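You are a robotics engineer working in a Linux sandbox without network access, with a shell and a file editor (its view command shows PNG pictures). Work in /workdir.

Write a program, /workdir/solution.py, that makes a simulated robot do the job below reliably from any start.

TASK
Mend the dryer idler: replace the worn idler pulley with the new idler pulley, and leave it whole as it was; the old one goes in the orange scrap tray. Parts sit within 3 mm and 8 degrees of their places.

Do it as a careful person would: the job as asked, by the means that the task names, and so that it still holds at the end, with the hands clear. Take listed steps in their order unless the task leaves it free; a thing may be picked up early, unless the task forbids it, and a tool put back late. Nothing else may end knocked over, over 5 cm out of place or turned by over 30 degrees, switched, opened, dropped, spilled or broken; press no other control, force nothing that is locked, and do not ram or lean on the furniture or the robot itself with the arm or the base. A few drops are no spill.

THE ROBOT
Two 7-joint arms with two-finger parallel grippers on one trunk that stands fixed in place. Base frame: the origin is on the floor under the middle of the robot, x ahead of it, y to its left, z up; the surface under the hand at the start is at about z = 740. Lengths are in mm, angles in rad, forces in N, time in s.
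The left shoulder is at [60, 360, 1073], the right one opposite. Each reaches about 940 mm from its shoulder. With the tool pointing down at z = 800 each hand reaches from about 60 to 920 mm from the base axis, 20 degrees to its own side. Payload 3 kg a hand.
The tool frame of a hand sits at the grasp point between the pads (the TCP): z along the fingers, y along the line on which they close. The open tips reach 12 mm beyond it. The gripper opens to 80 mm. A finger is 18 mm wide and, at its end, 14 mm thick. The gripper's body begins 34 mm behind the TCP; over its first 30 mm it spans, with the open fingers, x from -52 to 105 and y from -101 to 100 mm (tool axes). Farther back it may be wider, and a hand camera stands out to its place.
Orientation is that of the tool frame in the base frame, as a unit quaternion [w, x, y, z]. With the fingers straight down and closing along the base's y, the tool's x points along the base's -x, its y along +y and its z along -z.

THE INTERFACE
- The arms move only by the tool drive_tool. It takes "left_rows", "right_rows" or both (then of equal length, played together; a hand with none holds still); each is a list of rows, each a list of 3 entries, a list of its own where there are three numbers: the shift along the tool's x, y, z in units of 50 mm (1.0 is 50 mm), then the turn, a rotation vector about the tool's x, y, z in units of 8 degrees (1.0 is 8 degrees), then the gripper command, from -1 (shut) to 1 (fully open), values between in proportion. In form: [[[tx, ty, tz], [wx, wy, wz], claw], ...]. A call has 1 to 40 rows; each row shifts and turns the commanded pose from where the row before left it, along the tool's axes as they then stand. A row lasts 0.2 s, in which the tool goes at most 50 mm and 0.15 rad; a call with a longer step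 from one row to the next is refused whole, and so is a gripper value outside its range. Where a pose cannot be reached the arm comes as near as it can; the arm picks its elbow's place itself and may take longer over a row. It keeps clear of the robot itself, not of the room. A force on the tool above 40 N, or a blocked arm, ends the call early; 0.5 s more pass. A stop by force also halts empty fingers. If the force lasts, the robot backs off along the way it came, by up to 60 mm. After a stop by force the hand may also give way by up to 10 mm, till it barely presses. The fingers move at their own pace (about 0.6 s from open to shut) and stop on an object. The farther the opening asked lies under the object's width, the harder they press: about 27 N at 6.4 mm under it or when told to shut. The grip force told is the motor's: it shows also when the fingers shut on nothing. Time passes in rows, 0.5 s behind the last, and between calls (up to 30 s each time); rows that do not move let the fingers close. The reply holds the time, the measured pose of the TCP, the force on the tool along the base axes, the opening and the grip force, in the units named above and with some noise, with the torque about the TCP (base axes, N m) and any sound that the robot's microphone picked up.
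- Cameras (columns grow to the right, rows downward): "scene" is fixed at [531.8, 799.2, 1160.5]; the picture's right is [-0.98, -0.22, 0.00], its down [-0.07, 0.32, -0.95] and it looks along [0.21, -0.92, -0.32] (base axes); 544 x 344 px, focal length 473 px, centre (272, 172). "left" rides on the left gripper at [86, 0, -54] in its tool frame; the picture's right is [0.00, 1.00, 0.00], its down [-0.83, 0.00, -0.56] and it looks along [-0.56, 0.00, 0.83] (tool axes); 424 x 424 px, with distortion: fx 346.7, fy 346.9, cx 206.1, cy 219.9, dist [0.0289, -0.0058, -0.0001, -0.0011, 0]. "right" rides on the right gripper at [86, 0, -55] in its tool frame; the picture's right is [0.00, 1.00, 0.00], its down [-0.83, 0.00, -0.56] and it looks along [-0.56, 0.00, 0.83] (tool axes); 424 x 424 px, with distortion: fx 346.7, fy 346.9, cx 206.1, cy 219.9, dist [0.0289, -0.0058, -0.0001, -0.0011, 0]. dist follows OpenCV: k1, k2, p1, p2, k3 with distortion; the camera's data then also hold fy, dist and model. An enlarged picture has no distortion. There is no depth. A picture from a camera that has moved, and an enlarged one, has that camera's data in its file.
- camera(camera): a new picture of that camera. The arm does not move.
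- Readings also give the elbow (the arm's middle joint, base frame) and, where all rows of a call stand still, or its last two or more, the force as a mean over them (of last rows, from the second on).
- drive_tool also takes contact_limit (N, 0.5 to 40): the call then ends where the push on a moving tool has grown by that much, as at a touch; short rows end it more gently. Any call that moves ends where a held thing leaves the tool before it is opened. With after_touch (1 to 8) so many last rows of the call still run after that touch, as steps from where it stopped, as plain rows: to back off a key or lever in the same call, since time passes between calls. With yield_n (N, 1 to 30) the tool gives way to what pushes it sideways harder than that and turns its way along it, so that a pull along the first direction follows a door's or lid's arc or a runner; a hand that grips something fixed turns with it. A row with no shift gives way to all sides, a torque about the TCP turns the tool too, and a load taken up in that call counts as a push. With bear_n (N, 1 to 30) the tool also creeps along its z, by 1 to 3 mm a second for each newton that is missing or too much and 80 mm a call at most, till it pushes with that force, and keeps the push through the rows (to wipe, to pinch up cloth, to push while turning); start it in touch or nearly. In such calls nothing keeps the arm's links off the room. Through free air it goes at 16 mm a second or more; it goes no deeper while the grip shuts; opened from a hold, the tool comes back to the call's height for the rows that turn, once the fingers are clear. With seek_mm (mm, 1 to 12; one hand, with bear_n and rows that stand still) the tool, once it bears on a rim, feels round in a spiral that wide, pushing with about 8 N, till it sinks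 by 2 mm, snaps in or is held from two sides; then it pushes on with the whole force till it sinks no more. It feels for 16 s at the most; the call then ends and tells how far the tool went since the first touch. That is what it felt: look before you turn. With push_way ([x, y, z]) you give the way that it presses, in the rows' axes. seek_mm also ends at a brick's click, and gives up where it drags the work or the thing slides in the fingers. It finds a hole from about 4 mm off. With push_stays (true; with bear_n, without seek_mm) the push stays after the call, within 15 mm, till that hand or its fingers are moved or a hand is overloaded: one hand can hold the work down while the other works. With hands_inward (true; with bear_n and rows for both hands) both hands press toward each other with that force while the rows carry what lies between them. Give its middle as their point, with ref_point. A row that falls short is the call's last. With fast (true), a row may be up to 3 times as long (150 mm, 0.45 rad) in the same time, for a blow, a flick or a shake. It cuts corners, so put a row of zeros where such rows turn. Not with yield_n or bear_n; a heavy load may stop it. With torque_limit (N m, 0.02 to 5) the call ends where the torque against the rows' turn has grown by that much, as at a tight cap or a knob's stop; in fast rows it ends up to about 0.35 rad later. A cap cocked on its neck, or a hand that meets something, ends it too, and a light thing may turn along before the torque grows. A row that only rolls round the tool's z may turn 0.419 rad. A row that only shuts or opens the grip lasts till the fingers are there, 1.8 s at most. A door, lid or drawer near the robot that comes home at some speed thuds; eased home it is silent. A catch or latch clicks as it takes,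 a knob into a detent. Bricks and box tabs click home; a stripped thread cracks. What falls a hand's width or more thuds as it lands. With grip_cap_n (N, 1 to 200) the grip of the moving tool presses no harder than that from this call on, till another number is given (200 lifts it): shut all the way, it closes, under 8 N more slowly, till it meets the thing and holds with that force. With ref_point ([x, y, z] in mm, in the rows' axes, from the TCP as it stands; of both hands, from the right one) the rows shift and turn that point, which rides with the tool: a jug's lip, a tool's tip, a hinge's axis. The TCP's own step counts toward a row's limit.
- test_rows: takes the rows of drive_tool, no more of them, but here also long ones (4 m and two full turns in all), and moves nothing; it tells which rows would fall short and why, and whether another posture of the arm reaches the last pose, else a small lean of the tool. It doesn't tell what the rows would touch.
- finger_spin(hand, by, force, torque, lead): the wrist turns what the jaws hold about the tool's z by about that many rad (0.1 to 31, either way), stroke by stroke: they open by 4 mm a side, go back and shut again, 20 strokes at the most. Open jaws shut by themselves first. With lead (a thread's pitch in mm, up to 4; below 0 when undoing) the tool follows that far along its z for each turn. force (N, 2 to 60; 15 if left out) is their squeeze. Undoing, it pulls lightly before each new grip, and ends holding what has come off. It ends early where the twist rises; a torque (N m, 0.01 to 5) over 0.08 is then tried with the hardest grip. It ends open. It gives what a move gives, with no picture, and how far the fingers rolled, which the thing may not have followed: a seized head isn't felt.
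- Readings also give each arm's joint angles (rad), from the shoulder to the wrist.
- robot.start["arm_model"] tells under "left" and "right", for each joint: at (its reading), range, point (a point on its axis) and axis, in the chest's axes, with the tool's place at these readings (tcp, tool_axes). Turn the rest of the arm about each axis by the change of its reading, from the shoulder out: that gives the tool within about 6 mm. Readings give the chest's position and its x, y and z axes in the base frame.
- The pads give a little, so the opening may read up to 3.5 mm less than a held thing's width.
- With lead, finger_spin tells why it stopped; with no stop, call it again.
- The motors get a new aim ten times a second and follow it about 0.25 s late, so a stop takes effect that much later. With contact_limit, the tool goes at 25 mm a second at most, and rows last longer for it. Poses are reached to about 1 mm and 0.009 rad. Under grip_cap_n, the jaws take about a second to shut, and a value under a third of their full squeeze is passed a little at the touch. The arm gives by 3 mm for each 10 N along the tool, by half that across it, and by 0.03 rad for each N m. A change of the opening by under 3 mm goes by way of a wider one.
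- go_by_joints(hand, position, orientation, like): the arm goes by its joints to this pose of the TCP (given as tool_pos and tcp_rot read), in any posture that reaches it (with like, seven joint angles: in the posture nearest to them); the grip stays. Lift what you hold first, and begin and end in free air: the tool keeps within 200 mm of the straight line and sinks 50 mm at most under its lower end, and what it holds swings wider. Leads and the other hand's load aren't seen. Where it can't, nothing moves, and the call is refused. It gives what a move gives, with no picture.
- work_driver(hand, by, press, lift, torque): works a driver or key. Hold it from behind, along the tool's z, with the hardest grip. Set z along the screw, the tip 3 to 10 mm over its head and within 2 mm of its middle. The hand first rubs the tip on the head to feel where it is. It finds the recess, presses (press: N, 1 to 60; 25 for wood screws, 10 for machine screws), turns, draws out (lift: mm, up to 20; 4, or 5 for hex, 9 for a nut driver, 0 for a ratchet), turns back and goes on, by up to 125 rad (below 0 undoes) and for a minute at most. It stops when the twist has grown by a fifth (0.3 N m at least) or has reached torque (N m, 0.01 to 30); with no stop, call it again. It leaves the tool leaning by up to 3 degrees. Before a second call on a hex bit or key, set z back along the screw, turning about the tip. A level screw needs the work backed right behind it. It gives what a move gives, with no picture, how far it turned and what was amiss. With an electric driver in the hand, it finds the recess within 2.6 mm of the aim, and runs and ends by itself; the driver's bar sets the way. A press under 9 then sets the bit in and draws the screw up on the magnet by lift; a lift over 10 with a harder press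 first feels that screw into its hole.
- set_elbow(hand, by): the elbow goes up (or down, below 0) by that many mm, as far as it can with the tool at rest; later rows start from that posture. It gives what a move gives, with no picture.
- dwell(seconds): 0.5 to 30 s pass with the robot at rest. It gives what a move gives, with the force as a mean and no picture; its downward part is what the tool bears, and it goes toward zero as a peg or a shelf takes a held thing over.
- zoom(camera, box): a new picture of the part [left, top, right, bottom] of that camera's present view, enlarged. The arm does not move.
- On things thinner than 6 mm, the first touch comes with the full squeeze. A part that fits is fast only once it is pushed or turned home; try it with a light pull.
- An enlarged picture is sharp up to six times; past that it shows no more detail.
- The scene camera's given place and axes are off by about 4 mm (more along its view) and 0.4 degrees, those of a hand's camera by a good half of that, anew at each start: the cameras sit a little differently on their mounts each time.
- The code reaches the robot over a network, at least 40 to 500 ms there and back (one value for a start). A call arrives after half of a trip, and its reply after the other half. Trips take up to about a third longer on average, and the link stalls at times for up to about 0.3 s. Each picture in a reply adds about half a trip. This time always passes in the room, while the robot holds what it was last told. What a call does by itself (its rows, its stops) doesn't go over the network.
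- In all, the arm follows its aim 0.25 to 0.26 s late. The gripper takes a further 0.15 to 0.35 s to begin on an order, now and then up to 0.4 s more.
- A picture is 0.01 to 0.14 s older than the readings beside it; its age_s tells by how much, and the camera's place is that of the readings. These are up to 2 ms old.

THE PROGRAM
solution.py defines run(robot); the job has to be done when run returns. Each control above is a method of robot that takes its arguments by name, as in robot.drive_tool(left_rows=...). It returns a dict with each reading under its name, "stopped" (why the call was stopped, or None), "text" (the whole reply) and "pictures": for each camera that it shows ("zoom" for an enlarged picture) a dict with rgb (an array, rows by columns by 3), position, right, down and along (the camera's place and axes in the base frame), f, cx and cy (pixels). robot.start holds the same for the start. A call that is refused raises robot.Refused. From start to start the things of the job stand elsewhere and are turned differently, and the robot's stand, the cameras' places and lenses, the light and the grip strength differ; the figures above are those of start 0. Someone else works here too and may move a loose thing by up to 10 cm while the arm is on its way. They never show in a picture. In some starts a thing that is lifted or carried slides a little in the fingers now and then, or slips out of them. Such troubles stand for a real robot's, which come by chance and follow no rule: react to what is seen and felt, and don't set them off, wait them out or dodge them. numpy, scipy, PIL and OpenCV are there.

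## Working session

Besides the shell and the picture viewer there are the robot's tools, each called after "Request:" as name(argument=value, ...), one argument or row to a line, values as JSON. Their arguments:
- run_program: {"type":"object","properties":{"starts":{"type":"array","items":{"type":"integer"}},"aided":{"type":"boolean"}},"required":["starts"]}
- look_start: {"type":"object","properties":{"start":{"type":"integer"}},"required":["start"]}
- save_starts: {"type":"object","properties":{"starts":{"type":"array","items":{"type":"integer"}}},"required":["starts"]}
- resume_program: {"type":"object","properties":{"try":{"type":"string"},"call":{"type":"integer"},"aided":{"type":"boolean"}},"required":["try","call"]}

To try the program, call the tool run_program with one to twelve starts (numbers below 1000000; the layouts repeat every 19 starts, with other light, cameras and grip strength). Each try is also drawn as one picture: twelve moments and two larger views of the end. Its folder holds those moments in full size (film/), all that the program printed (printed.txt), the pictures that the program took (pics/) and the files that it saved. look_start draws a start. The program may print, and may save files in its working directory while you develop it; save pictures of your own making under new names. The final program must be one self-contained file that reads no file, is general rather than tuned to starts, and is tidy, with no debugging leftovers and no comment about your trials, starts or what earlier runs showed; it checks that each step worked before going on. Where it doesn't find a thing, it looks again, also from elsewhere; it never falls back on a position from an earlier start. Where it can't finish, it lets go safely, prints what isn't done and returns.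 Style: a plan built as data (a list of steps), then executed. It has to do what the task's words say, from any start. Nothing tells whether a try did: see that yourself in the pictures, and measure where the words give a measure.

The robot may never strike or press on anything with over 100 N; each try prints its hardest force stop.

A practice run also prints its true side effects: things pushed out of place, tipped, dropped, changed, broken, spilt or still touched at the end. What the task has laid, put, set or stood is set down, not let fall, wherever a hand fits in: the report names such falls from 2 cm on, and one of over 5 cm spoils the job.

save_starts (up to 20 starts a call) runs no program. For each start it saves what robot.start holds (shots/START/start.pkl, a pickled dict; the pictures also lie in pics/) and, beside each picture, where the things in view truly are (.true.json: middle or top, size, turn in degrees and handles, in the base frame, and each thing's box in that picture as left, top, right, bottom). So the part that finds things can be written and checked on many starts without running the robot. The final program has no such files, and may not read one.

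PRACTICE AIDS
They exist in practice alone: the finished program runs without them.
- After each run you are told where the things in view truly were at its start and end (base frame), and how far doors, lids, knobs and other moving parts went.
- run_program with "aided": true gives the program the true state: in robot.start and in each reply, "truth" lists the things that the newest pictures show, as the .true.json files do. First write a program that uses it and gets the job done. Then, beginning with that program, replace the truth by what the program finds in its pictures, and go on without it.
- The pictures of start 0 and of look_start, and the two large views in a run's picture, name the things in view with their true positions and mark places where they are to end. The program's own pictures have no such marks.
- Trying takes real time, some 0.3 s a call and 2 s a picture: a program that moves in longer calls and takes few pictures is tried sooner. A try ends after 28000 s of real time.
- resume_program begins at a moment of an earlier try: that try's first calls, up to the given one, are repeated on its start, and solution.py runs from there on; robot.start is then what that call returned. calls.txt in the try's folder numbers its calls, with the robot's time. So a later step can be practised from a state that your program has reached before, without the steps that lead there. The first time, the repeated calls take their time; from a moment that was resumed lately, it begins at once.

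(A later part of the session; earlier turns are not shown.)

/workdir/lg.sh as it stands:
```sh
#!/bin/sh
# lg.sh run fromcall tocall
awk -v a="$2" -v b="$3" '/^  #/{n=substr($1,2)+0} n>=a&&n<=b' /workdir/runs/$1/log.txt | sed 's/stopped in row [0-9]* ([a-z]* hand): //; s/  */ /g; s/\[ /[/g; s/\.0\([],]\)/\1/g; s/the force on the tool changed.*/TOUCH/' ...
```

Request:
run_program(
  starts=[201,202,203,204,205,206,207,208,209,210,211,212],
  aided=true,
)

```text
start 201: the program ran to its end; ended at 282 s after 149 calls; force stops 0; side effects: none; picture: runs/012_start201/film.png
truly, at the start (base frame, mm): new idler pulley middle [662.0, -134.0, 763.0], turned 10.0 degrees; red retainer cap middle [760.0, 5.0, 804.0], turned -90.0 degrees; worn idler pulley middle [760.0, 5.0, 784.0], turned -90.0 degrees; scrap tray top [760.0, 218.0, 756.0], turned -90.0 degrees; orange scrap tray middle [760.0, 218.0, 767.0], turned -90.0 degrees; idler arm middle [760.0, 40.0, 778.0], turned -90.0 degrees
truly, at the end (base frame, mm): new idler pulley middle [902.0, -24.0, 758.0], turned -30.0 degrees; red retainer cap middle [689.0, 8.0, 760.0], turned -102.0 degrees; worn idler pulley middle [758.0, 219.0, 767.0], turned -37.0 degrees; scrap tray top [760.0, 219.0, 756.0], turned -90.0 degrees; orange scrap tray middle [760.0, 219.0, 767.0], turned -90.0 degrees
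truly, parts that move: second window handle turns from 0 (shut) to 90 (open) degrees: 0 at the start, 0 to 0 on the way, 0 at the end
While trying to pull off the retainer cap and lay it aside: the retainer cap slipped out of the fingers.
While trying to lay the worn pulley in the scrap tray: the worn pulley slipped out of the fingers.
While trying to put the new pulley on the shaft: the new pulley slipped out of the fingers.
While trying to put the new pulley on the shaft: there is no way to take the new pulley.
While trying to put the new pulley on the shaft: there is no way to take the new pulley.
While trying to put the new pulley on the shaft: there is no way to take the new pulley.
While trying to put the new pulley on the shaft: there is no way to take the new pulley.
While trying to put the new pulley on the shaft: there is no way to take the new pulley.
Not done: put the new pulley on the shaft; press the retainer cap back on; inspect the work; take the hands clear.

start 202: the program ran to its end; ended at 956 s after 476 calls; force stops 0; side effects: none; picture: runs/012_start202/film.png
truly, at the start (base frame, mm): new idler pulley middle [651.0, -144.0, 763.0], turned 76.0 degrees; red retainer cap middle [760.0, -45.0, 804.0], turned -90.0 degrees; worn idler pulley middle [760.0, -45.0, 784.0], turned -90.0 degrees; scrap tray top [760.0, 168.0, 756.0], turned -90.0 degrees; orange scrap tray middle [760.0, 168.0, 767.0], turned -90.0 degrees; idler arm middle [760.0, -10.0, 778.0], turned -90.0 degrees; idler job board middle [750.0, -10.0, 746.0], turned -90.0 degrees
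truly, at the end (base frame, mm): new idler pulley middle [665.0, -68.0, 763.0], turned 117.0 degrees; red retainer cap middle [788.0, -149.0, 760.0], turned 114.0 degrees; worn idler pulley middle [761.0, 169.0, 767.0], turned -57.0 degrees; scrap tray top [760.0, 168.0, 756.0], turned -90.0 degrees; orange scrap tray middle [760.0, 168.0, 767.0], turned -90.0 degrees
truly, parts that move: second window handle turns from 0 (shut) to 90 (open) degrees: 0 at the start, 0 to 0 on the way, 0 at the end
While trying to pull off the retainer cap and lay it aside: the retainer cap slipped out of the fingers.
While trying to pull off the retainer cap and lay it aside: the retainer cap is nowhere to be seen.
While trying to pull off the retainer cap and lay it aside: the retainer cap doesn't lie still.
While trying to pull off the retainer cap and lay it aside: the right arm falls short.
While trying to put the new pulley on the shaft: the new pulley slipped out of the fingers.
While trying to put the new pulley on the shaft: the right arm falls short.
While trying to put the new pulley on the shaft: the right arm falls short.
While trying to put the new pulley on the shaft: the right arm falls short.
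While trying to put the new pulley on the shaft: the right arm falls short.
While trying to put the new pulley on the shaft: the right arm falls short.
Not done: put the new pulley on the shaft; press the retainer cap back on; inspect the work; take the hands clear.

start 203: the program ran to its end; ended at 349 s after 199 calls; force stops 0; side effects: none; picture: runs/012_start203/film.png
truly, at the start (base frame, mm): new idler pulley middle [638.0, -120.0, 763.0], turned 12.0 degrees; red retainer cap middle [710.0, 5.0, 804.0], turned -90.0 degrees; worn idler pulley middle [710.0, 5.0, 784.0], turned -90.0 degrees; scrap tray top [710.0, 218.0, 756.0], turned -90.0 degrees; orange scrap tray middle [710.0, 218.0, 767.0], turned -90.0 degrees; idler arm middle [710.0, 40.0, 778.0], turned -90.0 degrees; idler job board middle [700.0, 40.0, 746.0], turned -90.0 degrees
truly, at the end (base frame, mm): new idler pulley middle [707.0, 4.0, 784.0], turned 70.0 degrees; red retainer cap middle [707.0, 4.0, 804.0], turned -104.0 degrees; worn idler pulley middle [712.0, 220.0, 767.0], turned -60.0 degrees; scrap tray top [710.0, 218.0, 756.0], turned -90.0 degrees; orange scrap tray middle [710.0, 218.0, 767.0], turned -90.0 degrees
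While trying to pull off the retainer cap and lay it aside: the retainer cap slipped out of the fingers.
While trying to press the retainer cap back on: the retainer cap slipped out of the fingers.
The new pulley is on the idler under its cap, and the worn one is in the scrap tray.

start 204: the program ran to its end; ended at 318 s after 180 calls; force stops 0; side effects: none; picture: runs/012_start204/film.png
truly, at the start (base frame, mm): new idler pulley middle [782.0, -289.0, 763.0], turned -168.0 degrees; red retainer cap middle [760.0, -95.0, 804.0], turned -90.0 degrees; worn idler pulley middle [760.0, -95.0, 784.0], turned -90.0 degrees; scrap tray top [760.0, 118.0, 756.0], turned -90.0 degrees; orange scrap tray middle [760.0, 118.0, 767.0], turned -90.0 degrees; idler arm middle [760.0, -60.0, 778.0], turned -90.0 degrees; idler job board middle [750.0, -60.0, 746.0], turned -90.0 degrees
truly, at the end (base frame, mm): new idler pulley middle [760.0, -95.0, 784.0], turned -99.0 degrees; red retainer cap middle [760.0, -95.0, 804.0], turned -30.0 degrees; worn idler pulley middle [762.0, 120.0, 767.0], turned 3.0 degrees; scrap tray top [760.0, 118.0, 756.0], turned -90.0 degrees
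truly, parts that move: second window handle turns from 0 (shut) to 90 (open) degrees: 0 at the start, 0 to 0 on the way, 0 at the end
While trying to pull off the retainer cap and lay it aside: the retainer cap slipped out of the fingers.
While trying to lay the worn pulley in the scrap tray: the worn pulley slipped out of the fingers.
While trying to press the retainer cap back on: the retainer cap slipped out of the fingers.
The new pulley is on the idler under its cap, and the worn one is in the scrap tray.

start 205: the program ran to its end; ended at 314 s after 190 calls; force stops 0; side effects: none; picture: runs/012_start205/film.png
truly, at the start (base frame, mm): new idler pulley middle [645.0, -304.0, 763.0], turned 99.0 degrees; red retainer cap middle [710.0, -145.0, 804.0], turned -90.0 degrees; worn idler pulley middle [710.0, -145.0, 784.0], turned -90.0 degrees; scrap tray top [710.0, 68.0, 756.0], turned -90.0 degrees; orange scrap tray middle [710.0, 68.0, 767.0], turned -90.0 degrees; idler arm middle [710.0, -110.0, 778.0], turned -90.0 degrees; idler job board middle [700.0, -110.0, 746.0], turned -90.0 degrees; idler leaflet middle [966.0, 4.0, 873.0], turned -92.0 degrees
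truly, at the end (base frame, mm): new idler pulley middle [710.0, -145.0, 784.0], turned 162.0 degrees; red retainer cap middle [710.0, -145.0, 804.0], turned -90.0 degrees; worn idler pulley middle [711.0, 69.0, 767.0], turned -105.0 degrees; scrap tray top [710.0, 68.0, 756.0], turned -90.0 degrees; idler arm middle [710.0, -110.0, 778.0], turned -90.0 degrees; idler job board middle [700.0, -110.0, 746.0], turned -90.0 degrees
truly, parts that move: second window handle turns from 0 (shut) to 90 (open) degrees: 0 at the start, 0 to 0 on the way, 0 at the end
While trying to pull off the retainer cap and lay it aside: the retainer cap slipped out of the fingers.
While trying to lay the worn pulley in the scrap tray: the worn pulley slipped out of the fingers.
While trying to put the new pulley on the shaft: the new pulley slipped out of the fingers.
The new pulley is on the idler under its cap, and the worn one is in the scrap tray.

start 206: the program ran to its end; ended at 342 s after 170 calls; force stops 0; side effects: none; picture: runs/012_start206/film.png
truly, at the start (base frame, mm): new idler pulley middle [694.0, -216.0, 761.0], turned 95.0 degrees; red retainer cap middle [660.0, 5.0, 804.0], turned -90.0 degrees; worn idler pulley middle [660.0, 5.0, 784.0], turned -90.0 degrees; scrap tray top [660.0, 218.0, 756.0], turned -90.0 degrees; orange scrap tray middle [660.0, 218.0, 767.0], turned -90.0 degrees; idler arm middle [660.0, 40.0, 778.0], turned -90.0 degrees; idler job board middle [650.0, 40.0, 746.0], turned -90.0 degrees; idler leaflet middle [916.0, 92.0, 873.0], turned -89.0 degrees
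truly, at the end (base frame, mm): new idler pulley middle [660.0, 5.0, 784.0], turned 126.0 degrees; red retainer cap middle [659.0, 5.0, 804.0], turned -91.0 degrees; worn idler pulley middle [659.0, 218.0, 767.0], turned 155.0 degrees; orange scrap tray middle [660.0, 218.0, 767.0], turned -90.0 degrees
truly, parts that move: second window handle turns from 0 (shut) to 90 (open) degrees: 0 at the start, 0 to 0 on the way, 0 at the end
While trying to lay the worn pulley in the scrap tray: the worn pulley slipped out of the fingers.
While trying to put the new pulley on the shaft: the new pulley slipped out of the fingers.
The new pulley is on the idler under its cap, and the worn one is in the scrap tray.

start 207: the program ran to its end; ended at 328 s after 194 calls; force stops 0; side effects: none; picture: runs/012_start207/film.png
truly, at the start (base frame, mm): new idler pulley middle [617.0, 14.0, 763.0], turned -95.0 degrees; red retainer cap middle [710.0, 5.0, 804.0], turned -90.0 degrees; worn idler pulley middle [710.0, 5.0, 784.0], turned -90.0 degrees; scrap tray top [710.0, 218.0, 756.0], turned -90.0 degrees; orange scrap tray middle [710.0, 218.0, 767.0], turned -90.0 degrees; idler arm middle [710.0, 40.0, 778.0], turned -90.0 degrees; idler job board middle [700.0, 40.0, 746.0], turned -90.0 degrees
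truly, at the end (base frame, mm): new idler pulley middle [710.0, 5.0, 784.0], turned 125.0 degrees; red retainer cap middle [710.0, 5.0, 804.0], turned -116.0 degrees; worn idler pulley middle [711.0, 219.0, 767.0], turned -32.0 degrees; scrap tray top [710.0, 219.0, 756.0], turned -90.0 degrees; orange scrap tray middle [710.0, 219.0, 767.0], turned -90.0 degrees
While trying to pull off the retainer cap and lay it aside: the retainer cap slipped out of the fingers.
While trying to lay the worn pulley in the scrap tray: the worn pulley slipped out of the fingers.
While trying to lay the worn pulley in the scrap tray: there is no way to take the worn pulley.
While trying to lay the worn pulley in the scrap tray: there is no way to take the worn pulley.
While trying to lay the worn pulley in the scrap tray: there is no way to take the worn pulley.
While trying to put the new pulley on the shaft: the new pulley slipped out of the fingers.
The new pulley is on the idler under its cap, and the worn one is in the scrap tray.

start 208: the program ran to its end; ended at 394 s after 204 calls; force stops 0; side effects: none; picture: runs/012_start208/film.png
truly, at the start (base frame, mm): new idler pulley middle [705.0, -168.0, 763.0], turned -109.0 degrees; red retainer cap middle [760.0, -45.0, 804.0], turned -90.0 degrees; worn idler pulley middle [760.0, -45.0, 784.0], turned -90.0 degrees; scrap tray top [760.0, 168.0, 756.0], turned -90.0 degrees; orange scrap tray middle [760.0, 168.0, 767.0], turned -90.0 degrees; idler arm middle [760.0, -10.0, 778.0], turned -90.0 degrees; idler job board middle [750.0, -10.0, 746.0], turned -90.0 degrees
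truly, at the end (base frame, mm): new idler pulley middle [760.0, -45.0, 784.0], turned -25.0 degrees; red retainer cap middle [760.0, -45.0, 804.0], turned 113.0 degrees; orange scrap tray middle [760.0, 168.0, 767.0], turned -90.0 degrees
While trying to pull off the retainer cap and lay it aside: the retainer cap slipped out of the fingers.
While trying to lay the worn pulley in the scrap tray: the worn pulley slipped out of the fingers.
While trying to put the new pulley on the shaft: the new pulley slipped out of the fingers.
The new pulley is on the idler under its cap, and the worn one is in the scrap tray.

start 209: the program ran to its end; ended at 273 s after 164 calls; force stops 0; side effects: none; picture: runs/012_start209/film.png
truly, at the start (base frame, mm): new idler pulley middle [742.0, -196.0, 763.0], turned -172.0 degrees; red retainer cap middle [710.0, -45.0, 804.0], turned -90.0 degrees; worn idler pulley middle [710.0, -45.0, 784.0], turned -90.0 degrees; scrap tray top [710.0, 168.0, 756.0], turned -90.0 degrees; orange scrap tray middle [710.0, 168.0, 767.0], turned -90.0 degrees; idler arm middle [710.0, -10.0, 778.0], turned -90.0 degrees; idler job board middle [700.0, -10.0, 746.0], turned -90.0 degrees
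truly, at the end (base frame, mm): new idler pulley middle [710.0, -44.0, 784.0], turned -42.0 degrees; red retainer cap middle [642.0, -49.0, 760.0], turned -69.0 degrees; worn idler pulley middle [711.0, 170.0, 767.0], turned -80.0 degrees; scrap tray top [710.0, 168.0, 756.0], turned -90.0 degrees; orange scrap tray middle [710.0, 168.0, 767.0], turned -90.0 degrees
truly, parts that move: second window handle turns from 0 (shut) to 90 (open) degrees: 0 at the start, 0 to 0 on the way, 0 at the end
While trying to pull off the retainer cap and lay it aside: the retainer cap slipped out of the fingers.
While trying to lay the worn pulley in the scrap tray: the worn pulley slipped out of the fingers.
While trying to put the new pulley on the shaft: the new pulley slipped out of the fingers.
While trying to press the retainer cap back on: there is no way to take the retainer cap.
While trying to press the retainer cap back on: there is no way to take the retainer cap.
While trying to press the retainer cap back on: there is no way to take the retainer cap.
While trying to press the retainer cap back on: there is no way to set the retainer cap down.
While trying to press the retainer cap back on: there is no way to take the retainer cap.
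While trying to press the retainer cap back on: there is no way to take the retainer cap.
Not done: press the retainer cap back on; inspect the work; take the hands clear.

start 210: the program ran to its end; ended at 331 s after 197 calls; force stops 0; side effects: none; picture: runs/012_start210/film.png
truly, at the start (base frame, mm): new idler pulley middle [718.0, -161.0, 763.0], turned -164.0 degrees; red retainer cap middle [710.0, 5.0, 804.0], turned -90.0 degrees; worn idler pulley middle [710.0, 5.0, 784.0], turned -90.0 degrees; scrap tray top [710.0, 218.0, 756.0], turned -90.0 degrees; orange scrap tray middle [710.0, 218.0, 767.0], turned -90.0 degrees; idler arm middle [710.0, 40.0, 778.0], turned -90.0 degrees; idler job board middle [700.0, 40.0, 746.0], turned -90.0 degrees
truly, at the end (base frame, mm): new idler pulley middle [710.0, 5.0, 784.0], turned -133.0 degrees; red retainer cap middle [710.0, 5.0, 804.0], turned 104.0 degrees; worn idler pulley middle [709.0, 219.0, 767.0], turned -60.0 degrees; orange scrap tray middle [710.0, 218.0, 767.0], turned -90.0 degrees
While trying to put the new pulley on the shaft: the new pulley slipped out of the fingers.
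While trying to press the retainer cap back on: the retainer cap slipped out of the fingers.
The new pulley is on the idler under its cap, and the worn one is in the scrap tray.

start 211: the program ran to its end; ended at 307 s after 173 calls; force stops 0; side effects: none; picture: runs/012_start211/film.png
truly, at the start (base frame, mm): new idler pulley middle [656.0, -263.0, 763.0], turned 70.0 degrees; red retainer cap middle [760.0, -95.0, 804.0], turned -90.0 degrees; worn idler pulley middle [760.0, -95.0, 784.0], turned -90.0 degrees; scrap tray top [760.0, 118.0, 756.0], turned -90.0 degrees; orange scrap tray middle [760.0, 118.0, 767.0], turned -90.0 degrees; idler arm middle [760.0, -60.0, 778.0], turned -90.0 degrees; idler job board middle [750.0, -60.0, 746.0], turned -90.0 degrees
truly, at the end (base frame, mm): new idler pulley middle [760.0, -95.0, 784.0], turned 142.0 degrees; red retainer cap middle [760.0, -95.0, 804.0], turned -80.0 degrees; worn idler pulley middle [760.0, 105.0, 767.0], turned -27.0 degrees; scrap tray top [760.0, 119.0, 756.0], turned -90.0 degrees
While trying to pull off the retainer cap and lay it aside: the retainer cap slipped out of the fingers.
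While trying to lay the worn pulley in the scrap tray: the worn pulley isn't between the fingers.
While trying to lay the worn pulley in the scrap tray: the worn pulley slipped out of the fingers.
While trying to lay the worn pulley in the scrap tray: the worn pulley slipped out of the fingers.
The new pulley is on the idler under its cap, and the worn one is in the scrap tray.

start 212: the program ran to its end; ended at 279 s after 143 calls; force stops 0; side effects: none; picture: runs/012_start212/film.png
truly, at the start (base frame, mm): new idler pulley middle [552.0, -26.0, 763.0], turned 7.0 degrees; red retainer cap middle [660.0, 55.0, 804.0], turned -90.0 degrees; worn idler pulley middle [660.0, 55.0, 784.0], turned -90.0 degrees; scrap tray top [660.0, 268.0, 756.0], turned -90.0 degrees; orange scrap tray middle [660.0, 268.0, 767.0], turned -90.0 degrees; idler arm middle [660.0, 90.0, 778.0], turned -90.0 degrees; idler job board middle [650.0, 90.0, 746.0], turned -90.0 degrees
truly, at the end (base frame, mm): new idler pulley middle [660.0, 54.0, 784.0], turned -51.0 degrees; red retainer cap middle [660.0, 55.0, 804.0], turned -115.0 degrees; worn idler pulley middle [659.0, 268.0, 767.0], turned -60.0 degrees; scrap tray top [660.0, 268.0, 756.0], turned -90.0 degrees; orange scrap tray middle [660.0, 268.0, 767.0], turned -90.0 degrees; idler arm middle [660.0, 90.0, 778.0], turned -90.0 degrees; idler job board middle [650.0, 90.0, 746.0], turned -90.0 degrees
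While trying to pull off the retainer cap and lay it aside: the retainer cap slipped out of the fingers.
While trying to put the new pulley on the shaft: the new pulley slipped out of the fingers.
The new pulley is on the idler under its cap, and the worn one is in the scrap tray.
```

```bash
cd /workdir; for r in 201 209 207 211 202; do echo "=== $r"; grep -n '!!' runs/012_start$r/log.txt | cut -c1-160; done
```

```text
=== 201
60:!! FAULT ('retainer cap', 'pull off the retainer cap and lay it aside') row 5 of 9
63:!! While trying to pull off the retainer cap and lay it aside: the retainer cap slipped out of the fingers.
88:!! FAULT ('worn pulley', 'lay the worn pulley in the scrap tray') row 7 of 16
91:!! While trying to lay the worn pulley in the scrap tray: the worn pulley slipped out of the fingers.
163:!! FAULT ('new pulley', 'put the new pulley on the shaft') row 13 of 16
166:!! While trying to put the new pulley on the shaft: the new pulley slipped out of the fingers.
178:!! While trying to put the new pulley on the shaft: there is no way to take the new pulley.
187:!! While trying to put the new pulley on the shaft: there is no way to take the new pulley.
196:!! While trying to put the new pulley on the shaft: there is no way to take the new pulley.
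205:!! While trying to put the new pulley on the shaft: there is no way to take the new pulley.
214:!! While trying to put the new pulley on the shaft: there is no way to take the new pulley.
218:!! Not done: put the new pulley on the shaft; press the retainer cap back on; inspect the work; take the hands clear.
=== 209
60:!! FAULT ('retainer cap', 'pull off the retainer cap and lay it aside') row 1 of 8
63:!! While trying to pull off the retainer cap and lay it aside: the retainer cap slipped out of the fingers.
91:!! FAULT ('worn pulley', 'lay the worn pulley in the scrap tray') row 6 of 16
94:!! While trying to lay the worn pulley in the scrap tray: the worn pulley slipped out of the fingers.
147:!! FAULT ('new pulley', 'put the new pulley on the shaft') row 7 of 14
150:!! While trying to put the new pulley on the shaft: the new pulley slipped out of the fingers.
188:!! While trying to press the retainer cap back on: there is no way to take the retainer cap.
194:!! While trying to press the retainer cap back on: there is no way to take the retainer cap.
200:!! While trying to press the retainer cap back on: there is no way to take the retainer cap.
218:!! While trying to press the retainer cap back on: there is no way to set the retainer cap down.
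227:!! While trying to press the retainer cap back on: there is no way to take the retainer cap.
233:!! While trying to press the retainer cap back on: there is no way to take the retainer cap.
237:!! Not done: press the retainer cap back on; inspect the work; take the hands clear.
=== 207
60:!! FAULT ('retainer cap', 'pull off the retainer cap and lay it aside') row 4 of 9
63:!! While trying to pull off the retainer cap and lay it aside: the retainer cap slipped out of the fingers.
112:!! FAULT ('worn pulley', 'lay the worn pulley in the scrap tray') row 8 of 16
115:!! While trying to lay the worn pulley in the scrap tray: the worn pulley slipped out of the fingers.
130:!! While trying to lay the worn pulley in the scrap tray: there is no way to take the worn pulley.
142:!! While trying to lay the worn pulley in the scrap tray: there is no way to take the worn pulley.
154:!! While trying to lay the worn pulley in the scrap tray: there is no way to take the worn pulley.
202:!! FAULT ('new pulley', 'put the new pulley on the shaft') row 6 of 10
205:!! While trying to put the new pulley on the shaft: the new pulley slipped out of the fingers.
282:!! The new pulley is on the idler under its cap, and the worn one is in the scrap tray.
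=== 211
62:!! FAULT ('retainer cap', 'pull off the retainer cap and lay it aside') row 1 of 8
65:!! While trying to pull off the retainer cap and lay it aside: the retainer cap slipped out of the fingers.
111:!! While trying to lay the worn pulley in the scrap tray: the worn pulley isn't between the fingers.
134:!! While trying to lay the worn pulley in the scrap tray: the worn pulley slipped out of the fingers.
155:!! FAULT ('worn pulley', 'lay the worn pulley in the scrap tray') row 8 of 11
158:!! While trying to lay the worn pulley in the scrap tray: the worn pulley slipped out of the fingers.
249:!! The new pulley is on the idler under its cap, and the worn one is in the scrap tray.
=== 202
60:!! FAULT ('retainer cap', 'pull off the retainer cap and lay it aside') row 2 of 10
63:!! While trying to pull off the retainer cap and lay it aside: the retainer cap slipped out of the fingers.
171:!! While trying to pull off the retainer cap and lay it aside: the retainer cap is nowhere to be seen.
263:!! While trying to pull off the retainer cap and lay it aside: the retainer cap doesn't lie still.
427:!! While trying to pull off the retainer cap and lay it aside: the right arm falls short.
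497:!! FAULT ('new pulley', 'put the new pulley on the shaft') row 5 of 12
500:!! While trying to put the new pulley on the shaft: the new pulley slipped out of the fingers.
534:!! While trying to put the new pulley on the shaft: the right arm falls short.
567:!! While trying to put the new pulley on the shaft: the right arm falls short.
599:!! While trying to put the new pulley on the shaft: the right arm falls short.
631:!! While trying to put the new pulley on the shaft: the right arm falls short.
665:!! While trying to put the new pulley on the shaft: the right arm falls short.
676:!! Not done: put the new pulley on the shaft; press the retainer cap back on; inspect the work; take the hands clear.
```

```bash
cd /workdir && ./lg.sh 012_start201 108 135
```

```text
 #108 PIC 41 right new [662, -134, 763] t0 | red [689, 8, 760] t0 | worn [758, 219, 767] t0
 find_held [662.3 -133.3 763.5] tilt 0.3 m0.89 0.4s
 #109 204.4 r 1 [660.3 -134.5 771.6] hd20 ln20 F [-0.3, 0.3, 0] gap 75.6 
 #110 206.1 r 1 [660.1 -134.7 771.1] hd20 ln20 F [-0.3, -0.2, 0.6] gap 55.1 
 #111 208.3 r 8 [659.1 -133.8 803.1] hd20 ln20 F [0.2, 0.3, 0.3] gap 55.1 
 #112 PIC 42 right new [661, -133, 795] t0 | red [689, 8, 760] t0 | worn [758, 219, 767] t0
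 find_held [661.2 -132.6 795.9] tilt 0.2 m0.88 0.4s
!! FAULT ('new pulley', 'put the new pulley on the shaft') row 13 of 16
 #113 213.4 r 19 [781.6 42.7 832.1] hd60 ln20 F [0.1, 0, -0.2] gap 64.4 
 #114 215.1 r 1 [782.2 43.3 838.2] hd60 ln20 F [-0.1, 0.6, 7.4] gap 0.0 
!! While trying to put the new pulley on the shaft: the new pulley slipped out of the fingers.
 #115 216.5 r 1 [782.3 43.2 838.3] hd60 ln20 F [-0.2, 0.2, 0.1] gap 12.0 
 #116 217.3 r 1 [783.1 42.9 840. ] hd60 ln20 F [0.2, 0.8, 0.6] gap 12.0 
 #117 219.6 r 8 [762.4 35.2 889.8] hd29 ln8 F [-0.2, 0.8, 0.3] gap 79.6 
 #118 PIC 43 right new [902, -24, 758] t14 | red [689, 8, 760] t0 | worn [758, 219, 767] t0
 find_pulley {'worn': False} [903.4 -23.4 758.4] tilt 13.8 m0.80 2.0s
 #119 223.8 r 6 [858.3 -39. 831. ] hd22 ln28 F [-0.7, 0.2, 0] gap 79.6 
 #120 PIC 44 right new [902, -24, 758] t14 | red [689, 8, 760] t0 | worn [758, 219, 767] t0
 find_pulley {'worn': False} None 4.0s
 #121 230.5 r 9 [863.8 -145.3 870.2] hd72 ln28 F [-0.6, 1.2, 0.2] gap 79.6 
 #122 PIC 45 right new [902, -24, 758] t14 | red [689, 8, 760] t0 | worn [758, 219, 767] t0
 find_pulley {'worn': False} [902.9 -24. 758.6] tilt 14.1 m0.77 0.3s
!! While trying to put the new pulley on the shaft: there is no way to take the new pulley.
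 #123 231.9 r 1 [864. -146.1 869.9] hd72 ln28 F [-0.1, 0.6, -1.1] gap 79.6 
 #124 232.7 r 1 [864. -146.1 869.8] hd72 ln28 F [-0.6, -0.2, 0.7] gap 79.6 
 #125 235.2 r 9 [863. -41.4 831.6] hd22 ln24 F [-0.2, -0.1, 0.1] gap 79.6 
 #126 PIC 46 right new [902, -24, 758] t14 | red [689, 8, 760] t0 | worn [758, 219, 767] t0
 find_pulley {'worn': False} None 3.8s
 #127 241.6 r 9 [862.3 -148. 872.3] hd72 ln28 F [-0.9, 0.2, -0.6] gap 79.6 
 #128 PIC 47 right new [902, -24, 758] t14 | red [689, 8, 760] t0 | worn [758, 219, 767] t0
 find_pulley {'worn': False} [902.9 -24.3 758.7] tilt 14.1 m0.78 0.3s
!! While trying to put the new pulley on the shaft: there is no way to take the new pulley.
 #129 243.0 r 1 [862.6 -147.9 872.7] hd72 ln28 F [0.8, -0.3, 0.5] gap 79.6 
 #130 243.8 r 1 [862.6 -147.9 872.7] hd72 ln28 F [-0.2, 0.1, -0.4] gap 79.6 
 #131 246.4 r 9 [860.9 -37.8 831.6] hd22 ln24 F [-0.8, 0.7, 1] gap 79.6 
 #132 PIC 48 right new [902, -24, 758] t14 | red [689, 8, 760] t0 | worn [758, 219, 767] t0
 find_pulley {'worn': False} None 3.4s
 #133 252.6 r 9 [865.1 -145.4 873.4] hd72 ln28 F [-0.2, 0.2, -0.1] gap 79.6 
 #134 PIC 49 right new [902, -24, 758] t14 | red [689, 8, 760] t0 | worn [758, 219, 767] t0
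 find_pulley {'worn': False} [902.6 -24. 758.6] tilt 14.2 m0.82 0.4s
!! While trying to put the new pulley on the shaft: there is no way to take the new pulley.
 #135 254.1 r 1 [865.3 -145.5 873.1] hd72 ln28 F [-0.7, 0, 0.7] gap 79.6 
```

View /workdir/runs/012_start201/film.png

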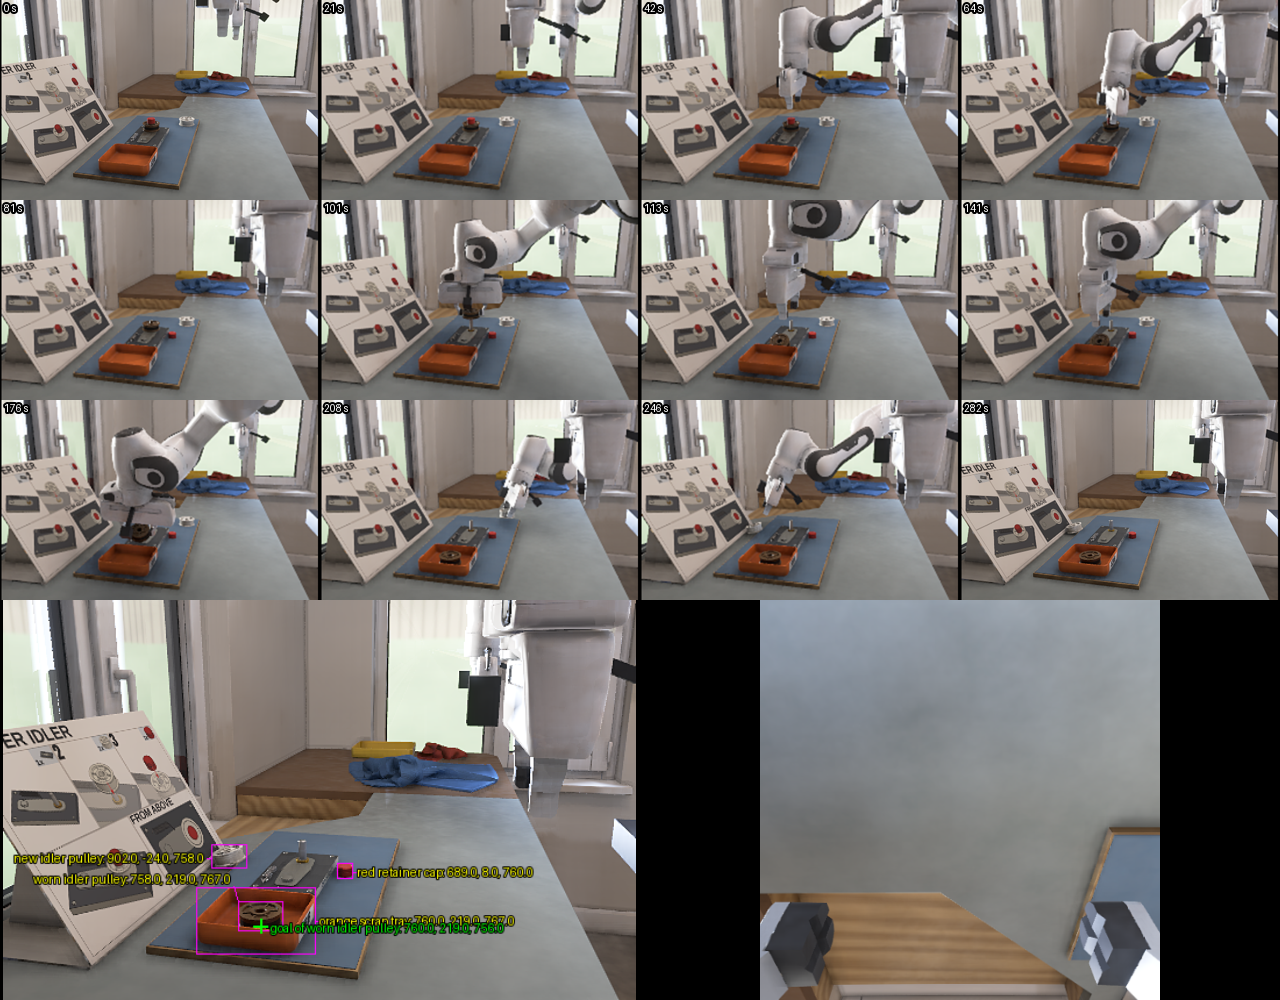

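```bash
cd /workdir && ./lg.sh 012_start209 36 50 | cut -c1-170; echo ...; ./lg.sh 012_start209 126 164 | cut -c1-170
```

```text
 #36 PIC 16 right new [742, -196, 763] t0 | red [710, -45, 804] t0 | worn [710, -45, 784] t0
 find_held [709.2 -45.3 803.4] tilt 1.5 m0.86 0.3s
 #37 59.7 r 1 [709. -45.3 810.6] hd30 ln0 F [-0.5, 0.2, -0.3] gap 45.7 
 #38 60.7 r 1 [709. -45.2 810.7] hd30 ln0 F [-0.1, 1, -0.1] gap 25.1 
 #39 62.3 r 5 [709. -45.1 828.3] hd30 ln0 F [0, -0.7, -0.9] gap 25.1 ['heard: pop']
 #40 PIC 17 right new [742, -196, 763] t0 | red [710, -45, 821] t0 | worn [710, -45, 784] t0
 find_held [709.4 -45.4 820.8] tilt 1.7 m0.94 0.3s
!! FAULT ('retainer cap', 'pull off the retainer cap and lay it aside') row 1 of 8
 #41 65.7 r 11 [615.7 -70. 799.2] hd30 ln2 F [0.4, 0.8, 0.7] gap 34.1 
 #42 67.1 r 1 [615.7 -70. 799.1] hd30 ln1 F [-0.4, -0.5, 0.4] gap 0.0 
!! While trying to pull off the retainer cap and lay it aside: the retainer cap slipped out of the fingers.
 #43 68.7 r 1 [615.7 -70. 799.1] hd30 ln2 F [-0.9, -0.1, 0] gap 12.0 
 #44 69.7 r 2 [615.9 -69.7 812. ] hd30 ln2 F [0.1, 1.1, 0.7] gap 12.0 
 #45 72.3 r 6 [604.8 -70.8 852.8] hd0 ln0 F [-1.2, 0.4, -0.3] gap 80.1 
 #46 PIC 18 right new [742, -196, 763] t0 | red [641, -48, 760] t180 | worn [710, -45, 784] t0
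 find_cap [641.3 -48.2 760.4] tilt 176.9 m0.00 0.8s
 #47 74.6 r 3 [631.6 -47.5 845.2] hd0 ln1 F [-0.5, 0.5, 0.9] gap 80.1 
 #48 PIC 19 right new [742, -196, 763] t0 | red [641, -48, 760] t180 | worn [710, -45, 784] t0
 find_cap [641.2 -48.1 760.3] tilt 177.3 m0.00 0.9s
== lay the worn pulley in the scrap tray
 #49 79.3 r 15 [469.2 -388.8 990.7] hd-0 ln0 F [0.8, 0.1, -0.9] gap 80.1 
 #50 82.3 l 12 [659.3 170.8 904.6] hd0 ln0 F [0.6, -0.1, 1] gap 80.1 
...
 #126 213.8 r 10 [700.7 -45.3 869.7] hd-0 ln0 F [-0.2, -0.5, 0.2] gap 80.2 
 #127 PIC 45 right new [710, -44, 784] t0 | red [641, -48, 760] t180 | worn [711, 170, 767] t0
 find_pulley {'worn': False} [709.8 -44.6 783.9] tilt 0.4 m0.95 0.3s
== press the retainer cap back on
 #128 215.9 r 4 [630.2 -47. 847. ] hd0 ln0 F [0.1, -0.9, -0.4] gap 80.2 
 #129 PIC 46 right new [710, -44, 784] t0 | red [641, -48, 760] t180 | worn [711, 170, 767] t0
 find_cap [641.1 -48.1 760.5] tilt 176.8 m0.00 0.9s
!! While trying to press the retainer cap back on: there is no way to take the retainer cap.
 #130 218.5 r 1 [630.4 -46.9 846.9] hd0 ln0 F [1.4, 0.2, -0.3] gap 80.2 
 #131 219.4 r 1 [630.4 -46.9 846.9] hd0 ln0 F [-0.5, -0.6, -0.8] gap 80.2 
 #132 220.6 r 2 [632.2 -48.1 846.4] hd0 ln0 F [0.9, -0.2, 1] gap 80.2 
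 #133 PIC 47 right new [710, -44, 784] t0 | red [641, -48, 760] t180 | worn [711, 170, 767] t0
 find_cap [641.4 -47.9 760.5] tilt 176.8 m0.00 0.8s
!! While trying to press the retainer cap back on: there is no way to take the retainer cap.
 #134 223.2 r 1 [632.3 -48.1 846.5] hd0 ln0 F [0.5, -0.6, -0.5] gap 80.2 
 #135 224.0 r 1 [632.3 -48.1 846.5] hd0 ln0 F [-0.2, -0.1, -0.1] gap 80.2 
 #136 225.0 r 2 [631.5 -48. 845.1] hd-0 ln0 F [-0.8, -0.4, -0.6] gap 80.2 
 #137 PIC 48 right new [710, -44, 784] t0 | red [641, -48, 760] t180 | worn [711, 170, 767] t0
 find_cap [641.2 -48.1 760.4] tilt 177.1 m0.00 1.0s
!! While trying to press the retainer cap back on: there is no way to take the retainer cap.
 #138 227.9 r 1 [631.4 -47.8 845.1] hd-0 ln0 F [0.2, 0.7, 0.7] gap 80.2 
 #139 228.7 r 1 [631.4 -47.8 845.1] hd-0 ln0 F [-0.3, 0.5, -0.1] gap 80.2 
 #140 229.8 r 2 [632.3 -48.8 846.2] hd0 ln0 F [0.1, -0.1, -0.1] gap 80.2 
 #141 PIC 49 right new [710, -44, 784] t0 | red [641, -48, 760] t180 | worn [711, 170, 767] t0
 find_cap [641.5 -48.1 760.3] tilt 177.7 m0.00 1.0s
 #142 236.1 r 15 [468.1 -387.9 991.2] hd0 ln0 F [0.8, -0.1, 0.4] gap 80.2 
 #143 240.9 l 18 [620.5 -46.9 814.1] hd0 ln19 F [0.3, -0.2, 1] gap 45.6 
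 #144 PIC 50 left new [710, -44, 784] t0 | red [641, -48, 760] t180 | worn [711, 170, 767] t0
 find_held [642.3 -48.4 760.9] tilt 179.1 m0.87 0.4s
 #145 244.3 l 11 [640.4 -47.8 766.6] hd0 ln20 F [-0.8, -1.1, 2.5] gap 45.6 {'contact_limit': 6} 
 #146 PIC 51 left new [710, -44, 784] t0 | red [641, -48, 760] t180 | worn [711, 170, 767] t0
 find_held [640.3 -48.6 761.3] tilt 179.0 m0.66 0.4s
 #147 245.8 l 1 [638.2 -49. 767.6] hd0 ln20 F [0.1, 0.3, -0.1] gap 45.6 
 #148 247.5 l 1 [638.1 -49.3 767.7] hd-0 ln20 F [-0.1, -0.1, -0.2] gap 24.6 
 #149 249.8 l 8 [638.7 -48.3 798.2] hd-0 ln20 F [-0.3, -0.1, -0.5] gap 24.6 
 #150 PIC 52 left new [710, -44, 784] t0 | red [642, -48, 792] t178 | worn [711, 170, 767] t0
 find_held [643.1 -48.9 793.4] tilt 177.8 m0.61 0.3s
!! While trying to press the retainer cap back on: there is no way to set the retainer cap down.
 #151 253.6 l 19 [638.6 -49.8 766.5] hd-0 ln20 F [0.6, 0.7, 1.3] gap 24.6 {'contact_limit': 4} TOUCH
 #152 254.8 l 1 [638.6 -49.8 766.5] hd-0 ln20 F [0, -0.4, 0.9] gap 37.5 
 #153 256.3 l 4 [638.2 -49.6 801.8] hd-0 ln20 F [-0.2, 0.1, 0] gap 37.5 
 #154 257.5 l 1 [638.3 -49.6 801.9] hd-0 ln20 F [0, 0, -0.1] gap 49.7 
 #155 258.6 l 2 [637.9 -48.9 814.3] hd-0 ln20 F [0.1, -0.2, -0.2] gap 49.7 
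 #156 260.4 l 4 [633.7 -50. 847.7] hd-0 ln0 F [0.7, 0.5, 0.3] gap 79.7 
 #157 PIC 53 left new [710, -44, 784] t0 | red [642, -49, 760] t180 | worn [711, 170, 767] t0
 find_cap [643.6 -49.5 760.5] tilt 176.7 m0.00 0.8s
!! While trying to press the retainer cap back on: there is no way to take the retainer cap.
 #158 262.9 l 1 [633.8 -50.2 847.9] hd-0 ln0 F [-0.2, 0.5, 0.3] gap 79.7 
 #159 263.8 l 1 [633.8 -50.2 847.9] hd-0 ln0 F [0.1, -0.1, -0.1] gap 79.7 
 #160 264.9 l 2 [634.1 -50.2 845.6] hd0 ln0 F [-0.2, -0.5, -0.3] gap 79.7 
 #161 PIC 54 left new [710, -44, 784] t0 | red [642, -49, 760] t180 | worn [711, 170, 767] t0
 find_cap [643.8 -49.6 760.5] tilt 176.6 m0.00 0.8s
!! While trying to press the retainer cap back on: there is no way to take the retainer cap.
 #162 267.4 l 1 [634.1 -50.1 845.6] hd0 ln0 F [-0.1, -0.2, 1.1] gap 79.7 
 #163 268.3 l 1 [634.1 -50.1 845.6] hd0 ln0 F [-0.3, -0.5, 0.5] gap 79.7 
 #164 272.5 l 18 [472.7 390.8 989.8] hd0 ln0 F [-0.3, 0.1, 0.5] gap 79.7 
!! Not done: press the retainer cap back on; inspect the work; take the hands clear.
```

```bash
cd /workdir && ./lg.sh 012_start207 72 112 | cut -c1-170
```

```text
 #72 116.2 l 10 [710.7 5.2 791.8] hd-80 ln0 F [-0.2, -0.4, -0.2] gap 76.1 {'contact_limit': 6} 
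 #73 PIC 28 left new [617, 14, 763] t0 | red [711, -93, 760] t0 | worn [710, 5, 784] t0
 find_held [709.9 5.2 784.9] tilt 0.3 m0.87 0.5s
 #74 117.6 l 1 [710.6 5. 793.1] hd-80 ln0 F [1.2, -0.5, -0.1] gap 76.1 
 #75 119.3 l 1 [710.1 4.9 792.9] hd-80 ln0 F [-0.7, 0.3, -0.3] gap 55.2 
 #76 121.9 l 10 [710.3 5.3 832. ] hd-80 ln0 F [-1.2, -0.5, -0.2] gap 55.2 
 #77 PIC 29 left new [617, 14, 763] t0 | red [711, -93, 760] t0 | worn [710, 6, 823] t0
 find_held [710.4 5.4 823.9] tilt 0.3 m0.91 0.5s
!! FAULT ('worn pulley', 'lay the worn pulley in the scrap tray') row 8 of 16
 #78 127.0 l 19 [711.8 218.7 803.7] hd-50 ln0 F [-0.1, -0.3, -0.5] gap 64.2 
 #79 128.6 l 1 [711.8 218.7 803.7] hd-50 ln0 F [0.2, 0, 0.1] gap 0.0 
!! While trying to lay the worn pulley in the scrap tray: the worn pulley slipped out of the fingers.
 #80 129.8 l 1 [711.8 218.7 803.7] hd-50 ln0 F [0, 1.4, 0.5] gap 12.2 
 #81 130.6 l 1 [711.4 218.6 811.7] hd-50 ln0 F [-0.2, -0.8, -0.2] gap 12.2 
 #82 133.6 l 9 [656.1 219.4 903.7] hd0 ln0 F [-0.9, 0.3, 0.1] gap 79.9 
 #83 PIC 30 left new [617, 14, 763] t0 | red [711, -93, 760] t0 | worn [710, 131, 775] t26
 find_tray [710.9 218.6 752.3] 0.0s
 #84 135.1 l 4 [702.6 217.8 856.6] hd-0 ln0 F [0.2, -0.3, -0.1] gap 79.9 
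 #85 PIC 31 left new [617, 14, 763] t0 | red [711, -93, 760] t0 | worn [710, 131, 775] t26
 find_pulley {'worn': True} [718.6 126.9 767. ] tilt 29.1 m0.73 1.9s
 #86 138.7 l 5 [709. 128.6 852.4] hd0 ln0 F [-0.4, 0.3, -0.5] gap 79.9 
 #87 PIC 32 left new [617, 14, 763] t0 | red [711, -93, 760] t0 | worn [710, 131, 775] t26
 find_pulley {'worn': True} None 3.9s
 #88 145.1 l 9 [680.7 80.5 927.2] hd50 ln0 F [0, 0.3, -1] gap 79.9 
 #89 PIC 33 left new [617, 14, 763] t0 | red [711, -93, 760] t0 | worn [710, 131, 775] t26
 find_pulley {'worn': True} [716.7 138. 762.7] tilt 24.0 m0.65 0.4s
!! While trying to lay the worn pulley in the scrap tray: there is no way to take the worn pulley.
 #90 146.5 l 1 [680.8 80.4 927.4] hd50 ln0 F [-0.3, 0.2, -0.2] gap 79.9 
 #91 147.4 l 1 [680.8 80.4 927.4] hd50 ln0 F [0.8, 0.2, 1.1] gap 79.9 
 #92 149.8 l 9 [655.4 218.3 904.9] hd-0 ln0 F [0.2, -0.9, -0.2] gap 79.9 
 #93 PIC 34 left new [617, 14, 763] t0 | red [711, -93, 760] t0 | worn [710, 131, 775] t26
 find_tray [710.6 219.1 752.3] 0.0s
 #94 151.6 l 5 [707.4 138.8 847.8] hd0 ln0 F [0.8, -0.6, -0.6] gap 79.9 
 #95 PIC 35 left new [617, 14, 763] t0 | red [711, -93, 760] t0 | worn [710, 131, 775] t26
 find_pulley {'worn': True} None 3.9s
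 #96 158.0 l 9 [677.9 91.7 922.1] hd50 ln0 F [0.8, -0.2, 0.6] gap 79.9 
 #97 PIC 36 left new [617, 14, 763] t0 | red [711, -93, 760] t0 | worn [710, 131, 775] t26
 find_pulley {'worn': True} [716.6 137.3 763.3] tilt 24.3 m0.66 2.1s
!! While trying to lay the worn pulley in the scrap tray: there is no way to take the worn pulley.
 #98 161.1 l 1 [678. 91.6 922.2] hd50 ln0 F [0.1, -0.5, -1] gap 79.9 
 #99 161.9 l 1 [678. 91.6 922.2] hd50 ln0 F [-0.1, 0.1, -0.8] gap 79.9 
 #100 164.3 l 9 [656.2 219.5 903.8] hd-0 ln0 F [-0.1, -1.6, -0.3] gap 79.9 
 #101 PIC 37 left new [617, 14, 763] t0 | red [711, -93, 760] t0 | worn [710, 131, 775] t26
 find_tray [711.1 219.1 752.3] 0.0s
 #102 166.1 l 5 [707.2 137.5 848.1] hd0 ln0 F [0, 0.9, 0.1] gap 79.9 
 #103 PIC 38 left new [617, 14, 763] t0 | red [711, -93, 760] t0 | worn [710, 131, 775] t26
 find_pulley {'worn': True} None 4.0s
 #104 172.6 l 9 [677.3 90.7 923.7] hd50 ln0 F [-0.1, -1.4, 0.1] gap 79.9 
 #105 PIC 39 left new [617, 14, 763] t0 | red [711, -93, 760] t0 | worn [710, 131, 775] t26
 find_pulley {'worn': True} [716.9 137.6 763.2] tilt 23.7 m0.67 0.4s
!! While trying to lay the worn pulley in the scrap tray: there is no way to take the worn pulley.
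 #106 174.0 l 1 [677.4 90.8 923.7] hd50 ln0 F [0.7, -1.2, 0.3] gap 79.9 
 #107 174.8 l 1 [677.4 90.8 923.8] hd50 ln0 F [-0.9, -0.3, 0.3] gap 79.9 
 #108 177.2 l 9 [655.9 218.8 903. ] hd0 ln0 F [-0.5, 0, 0.6] gap 79.9 
 #109 PIC 40 left new [617, 14, 763] t0 | red [711, -93, 760] t0 | worn [710, 131, 775] t26
 find_tray [711.3 219.3 752.3] 0.0s
 #110 179.0 l 5 [707.4 138. 848.5] hd-0 ln0 F [0.2, 0, 0.4] gap 79.9 
 #111 PIC 41 left new [617, 14, 763] t0 | red [711, -93, 760] t0 | worn [710, 131, 775] t26
 find_pulley {'worn': True} None 3.5s
 #112 185.0 l 9 [678. 91.3 923.3] hd50 ln0 F [0.3, 0.1, -0.2] gap 79.9 
```

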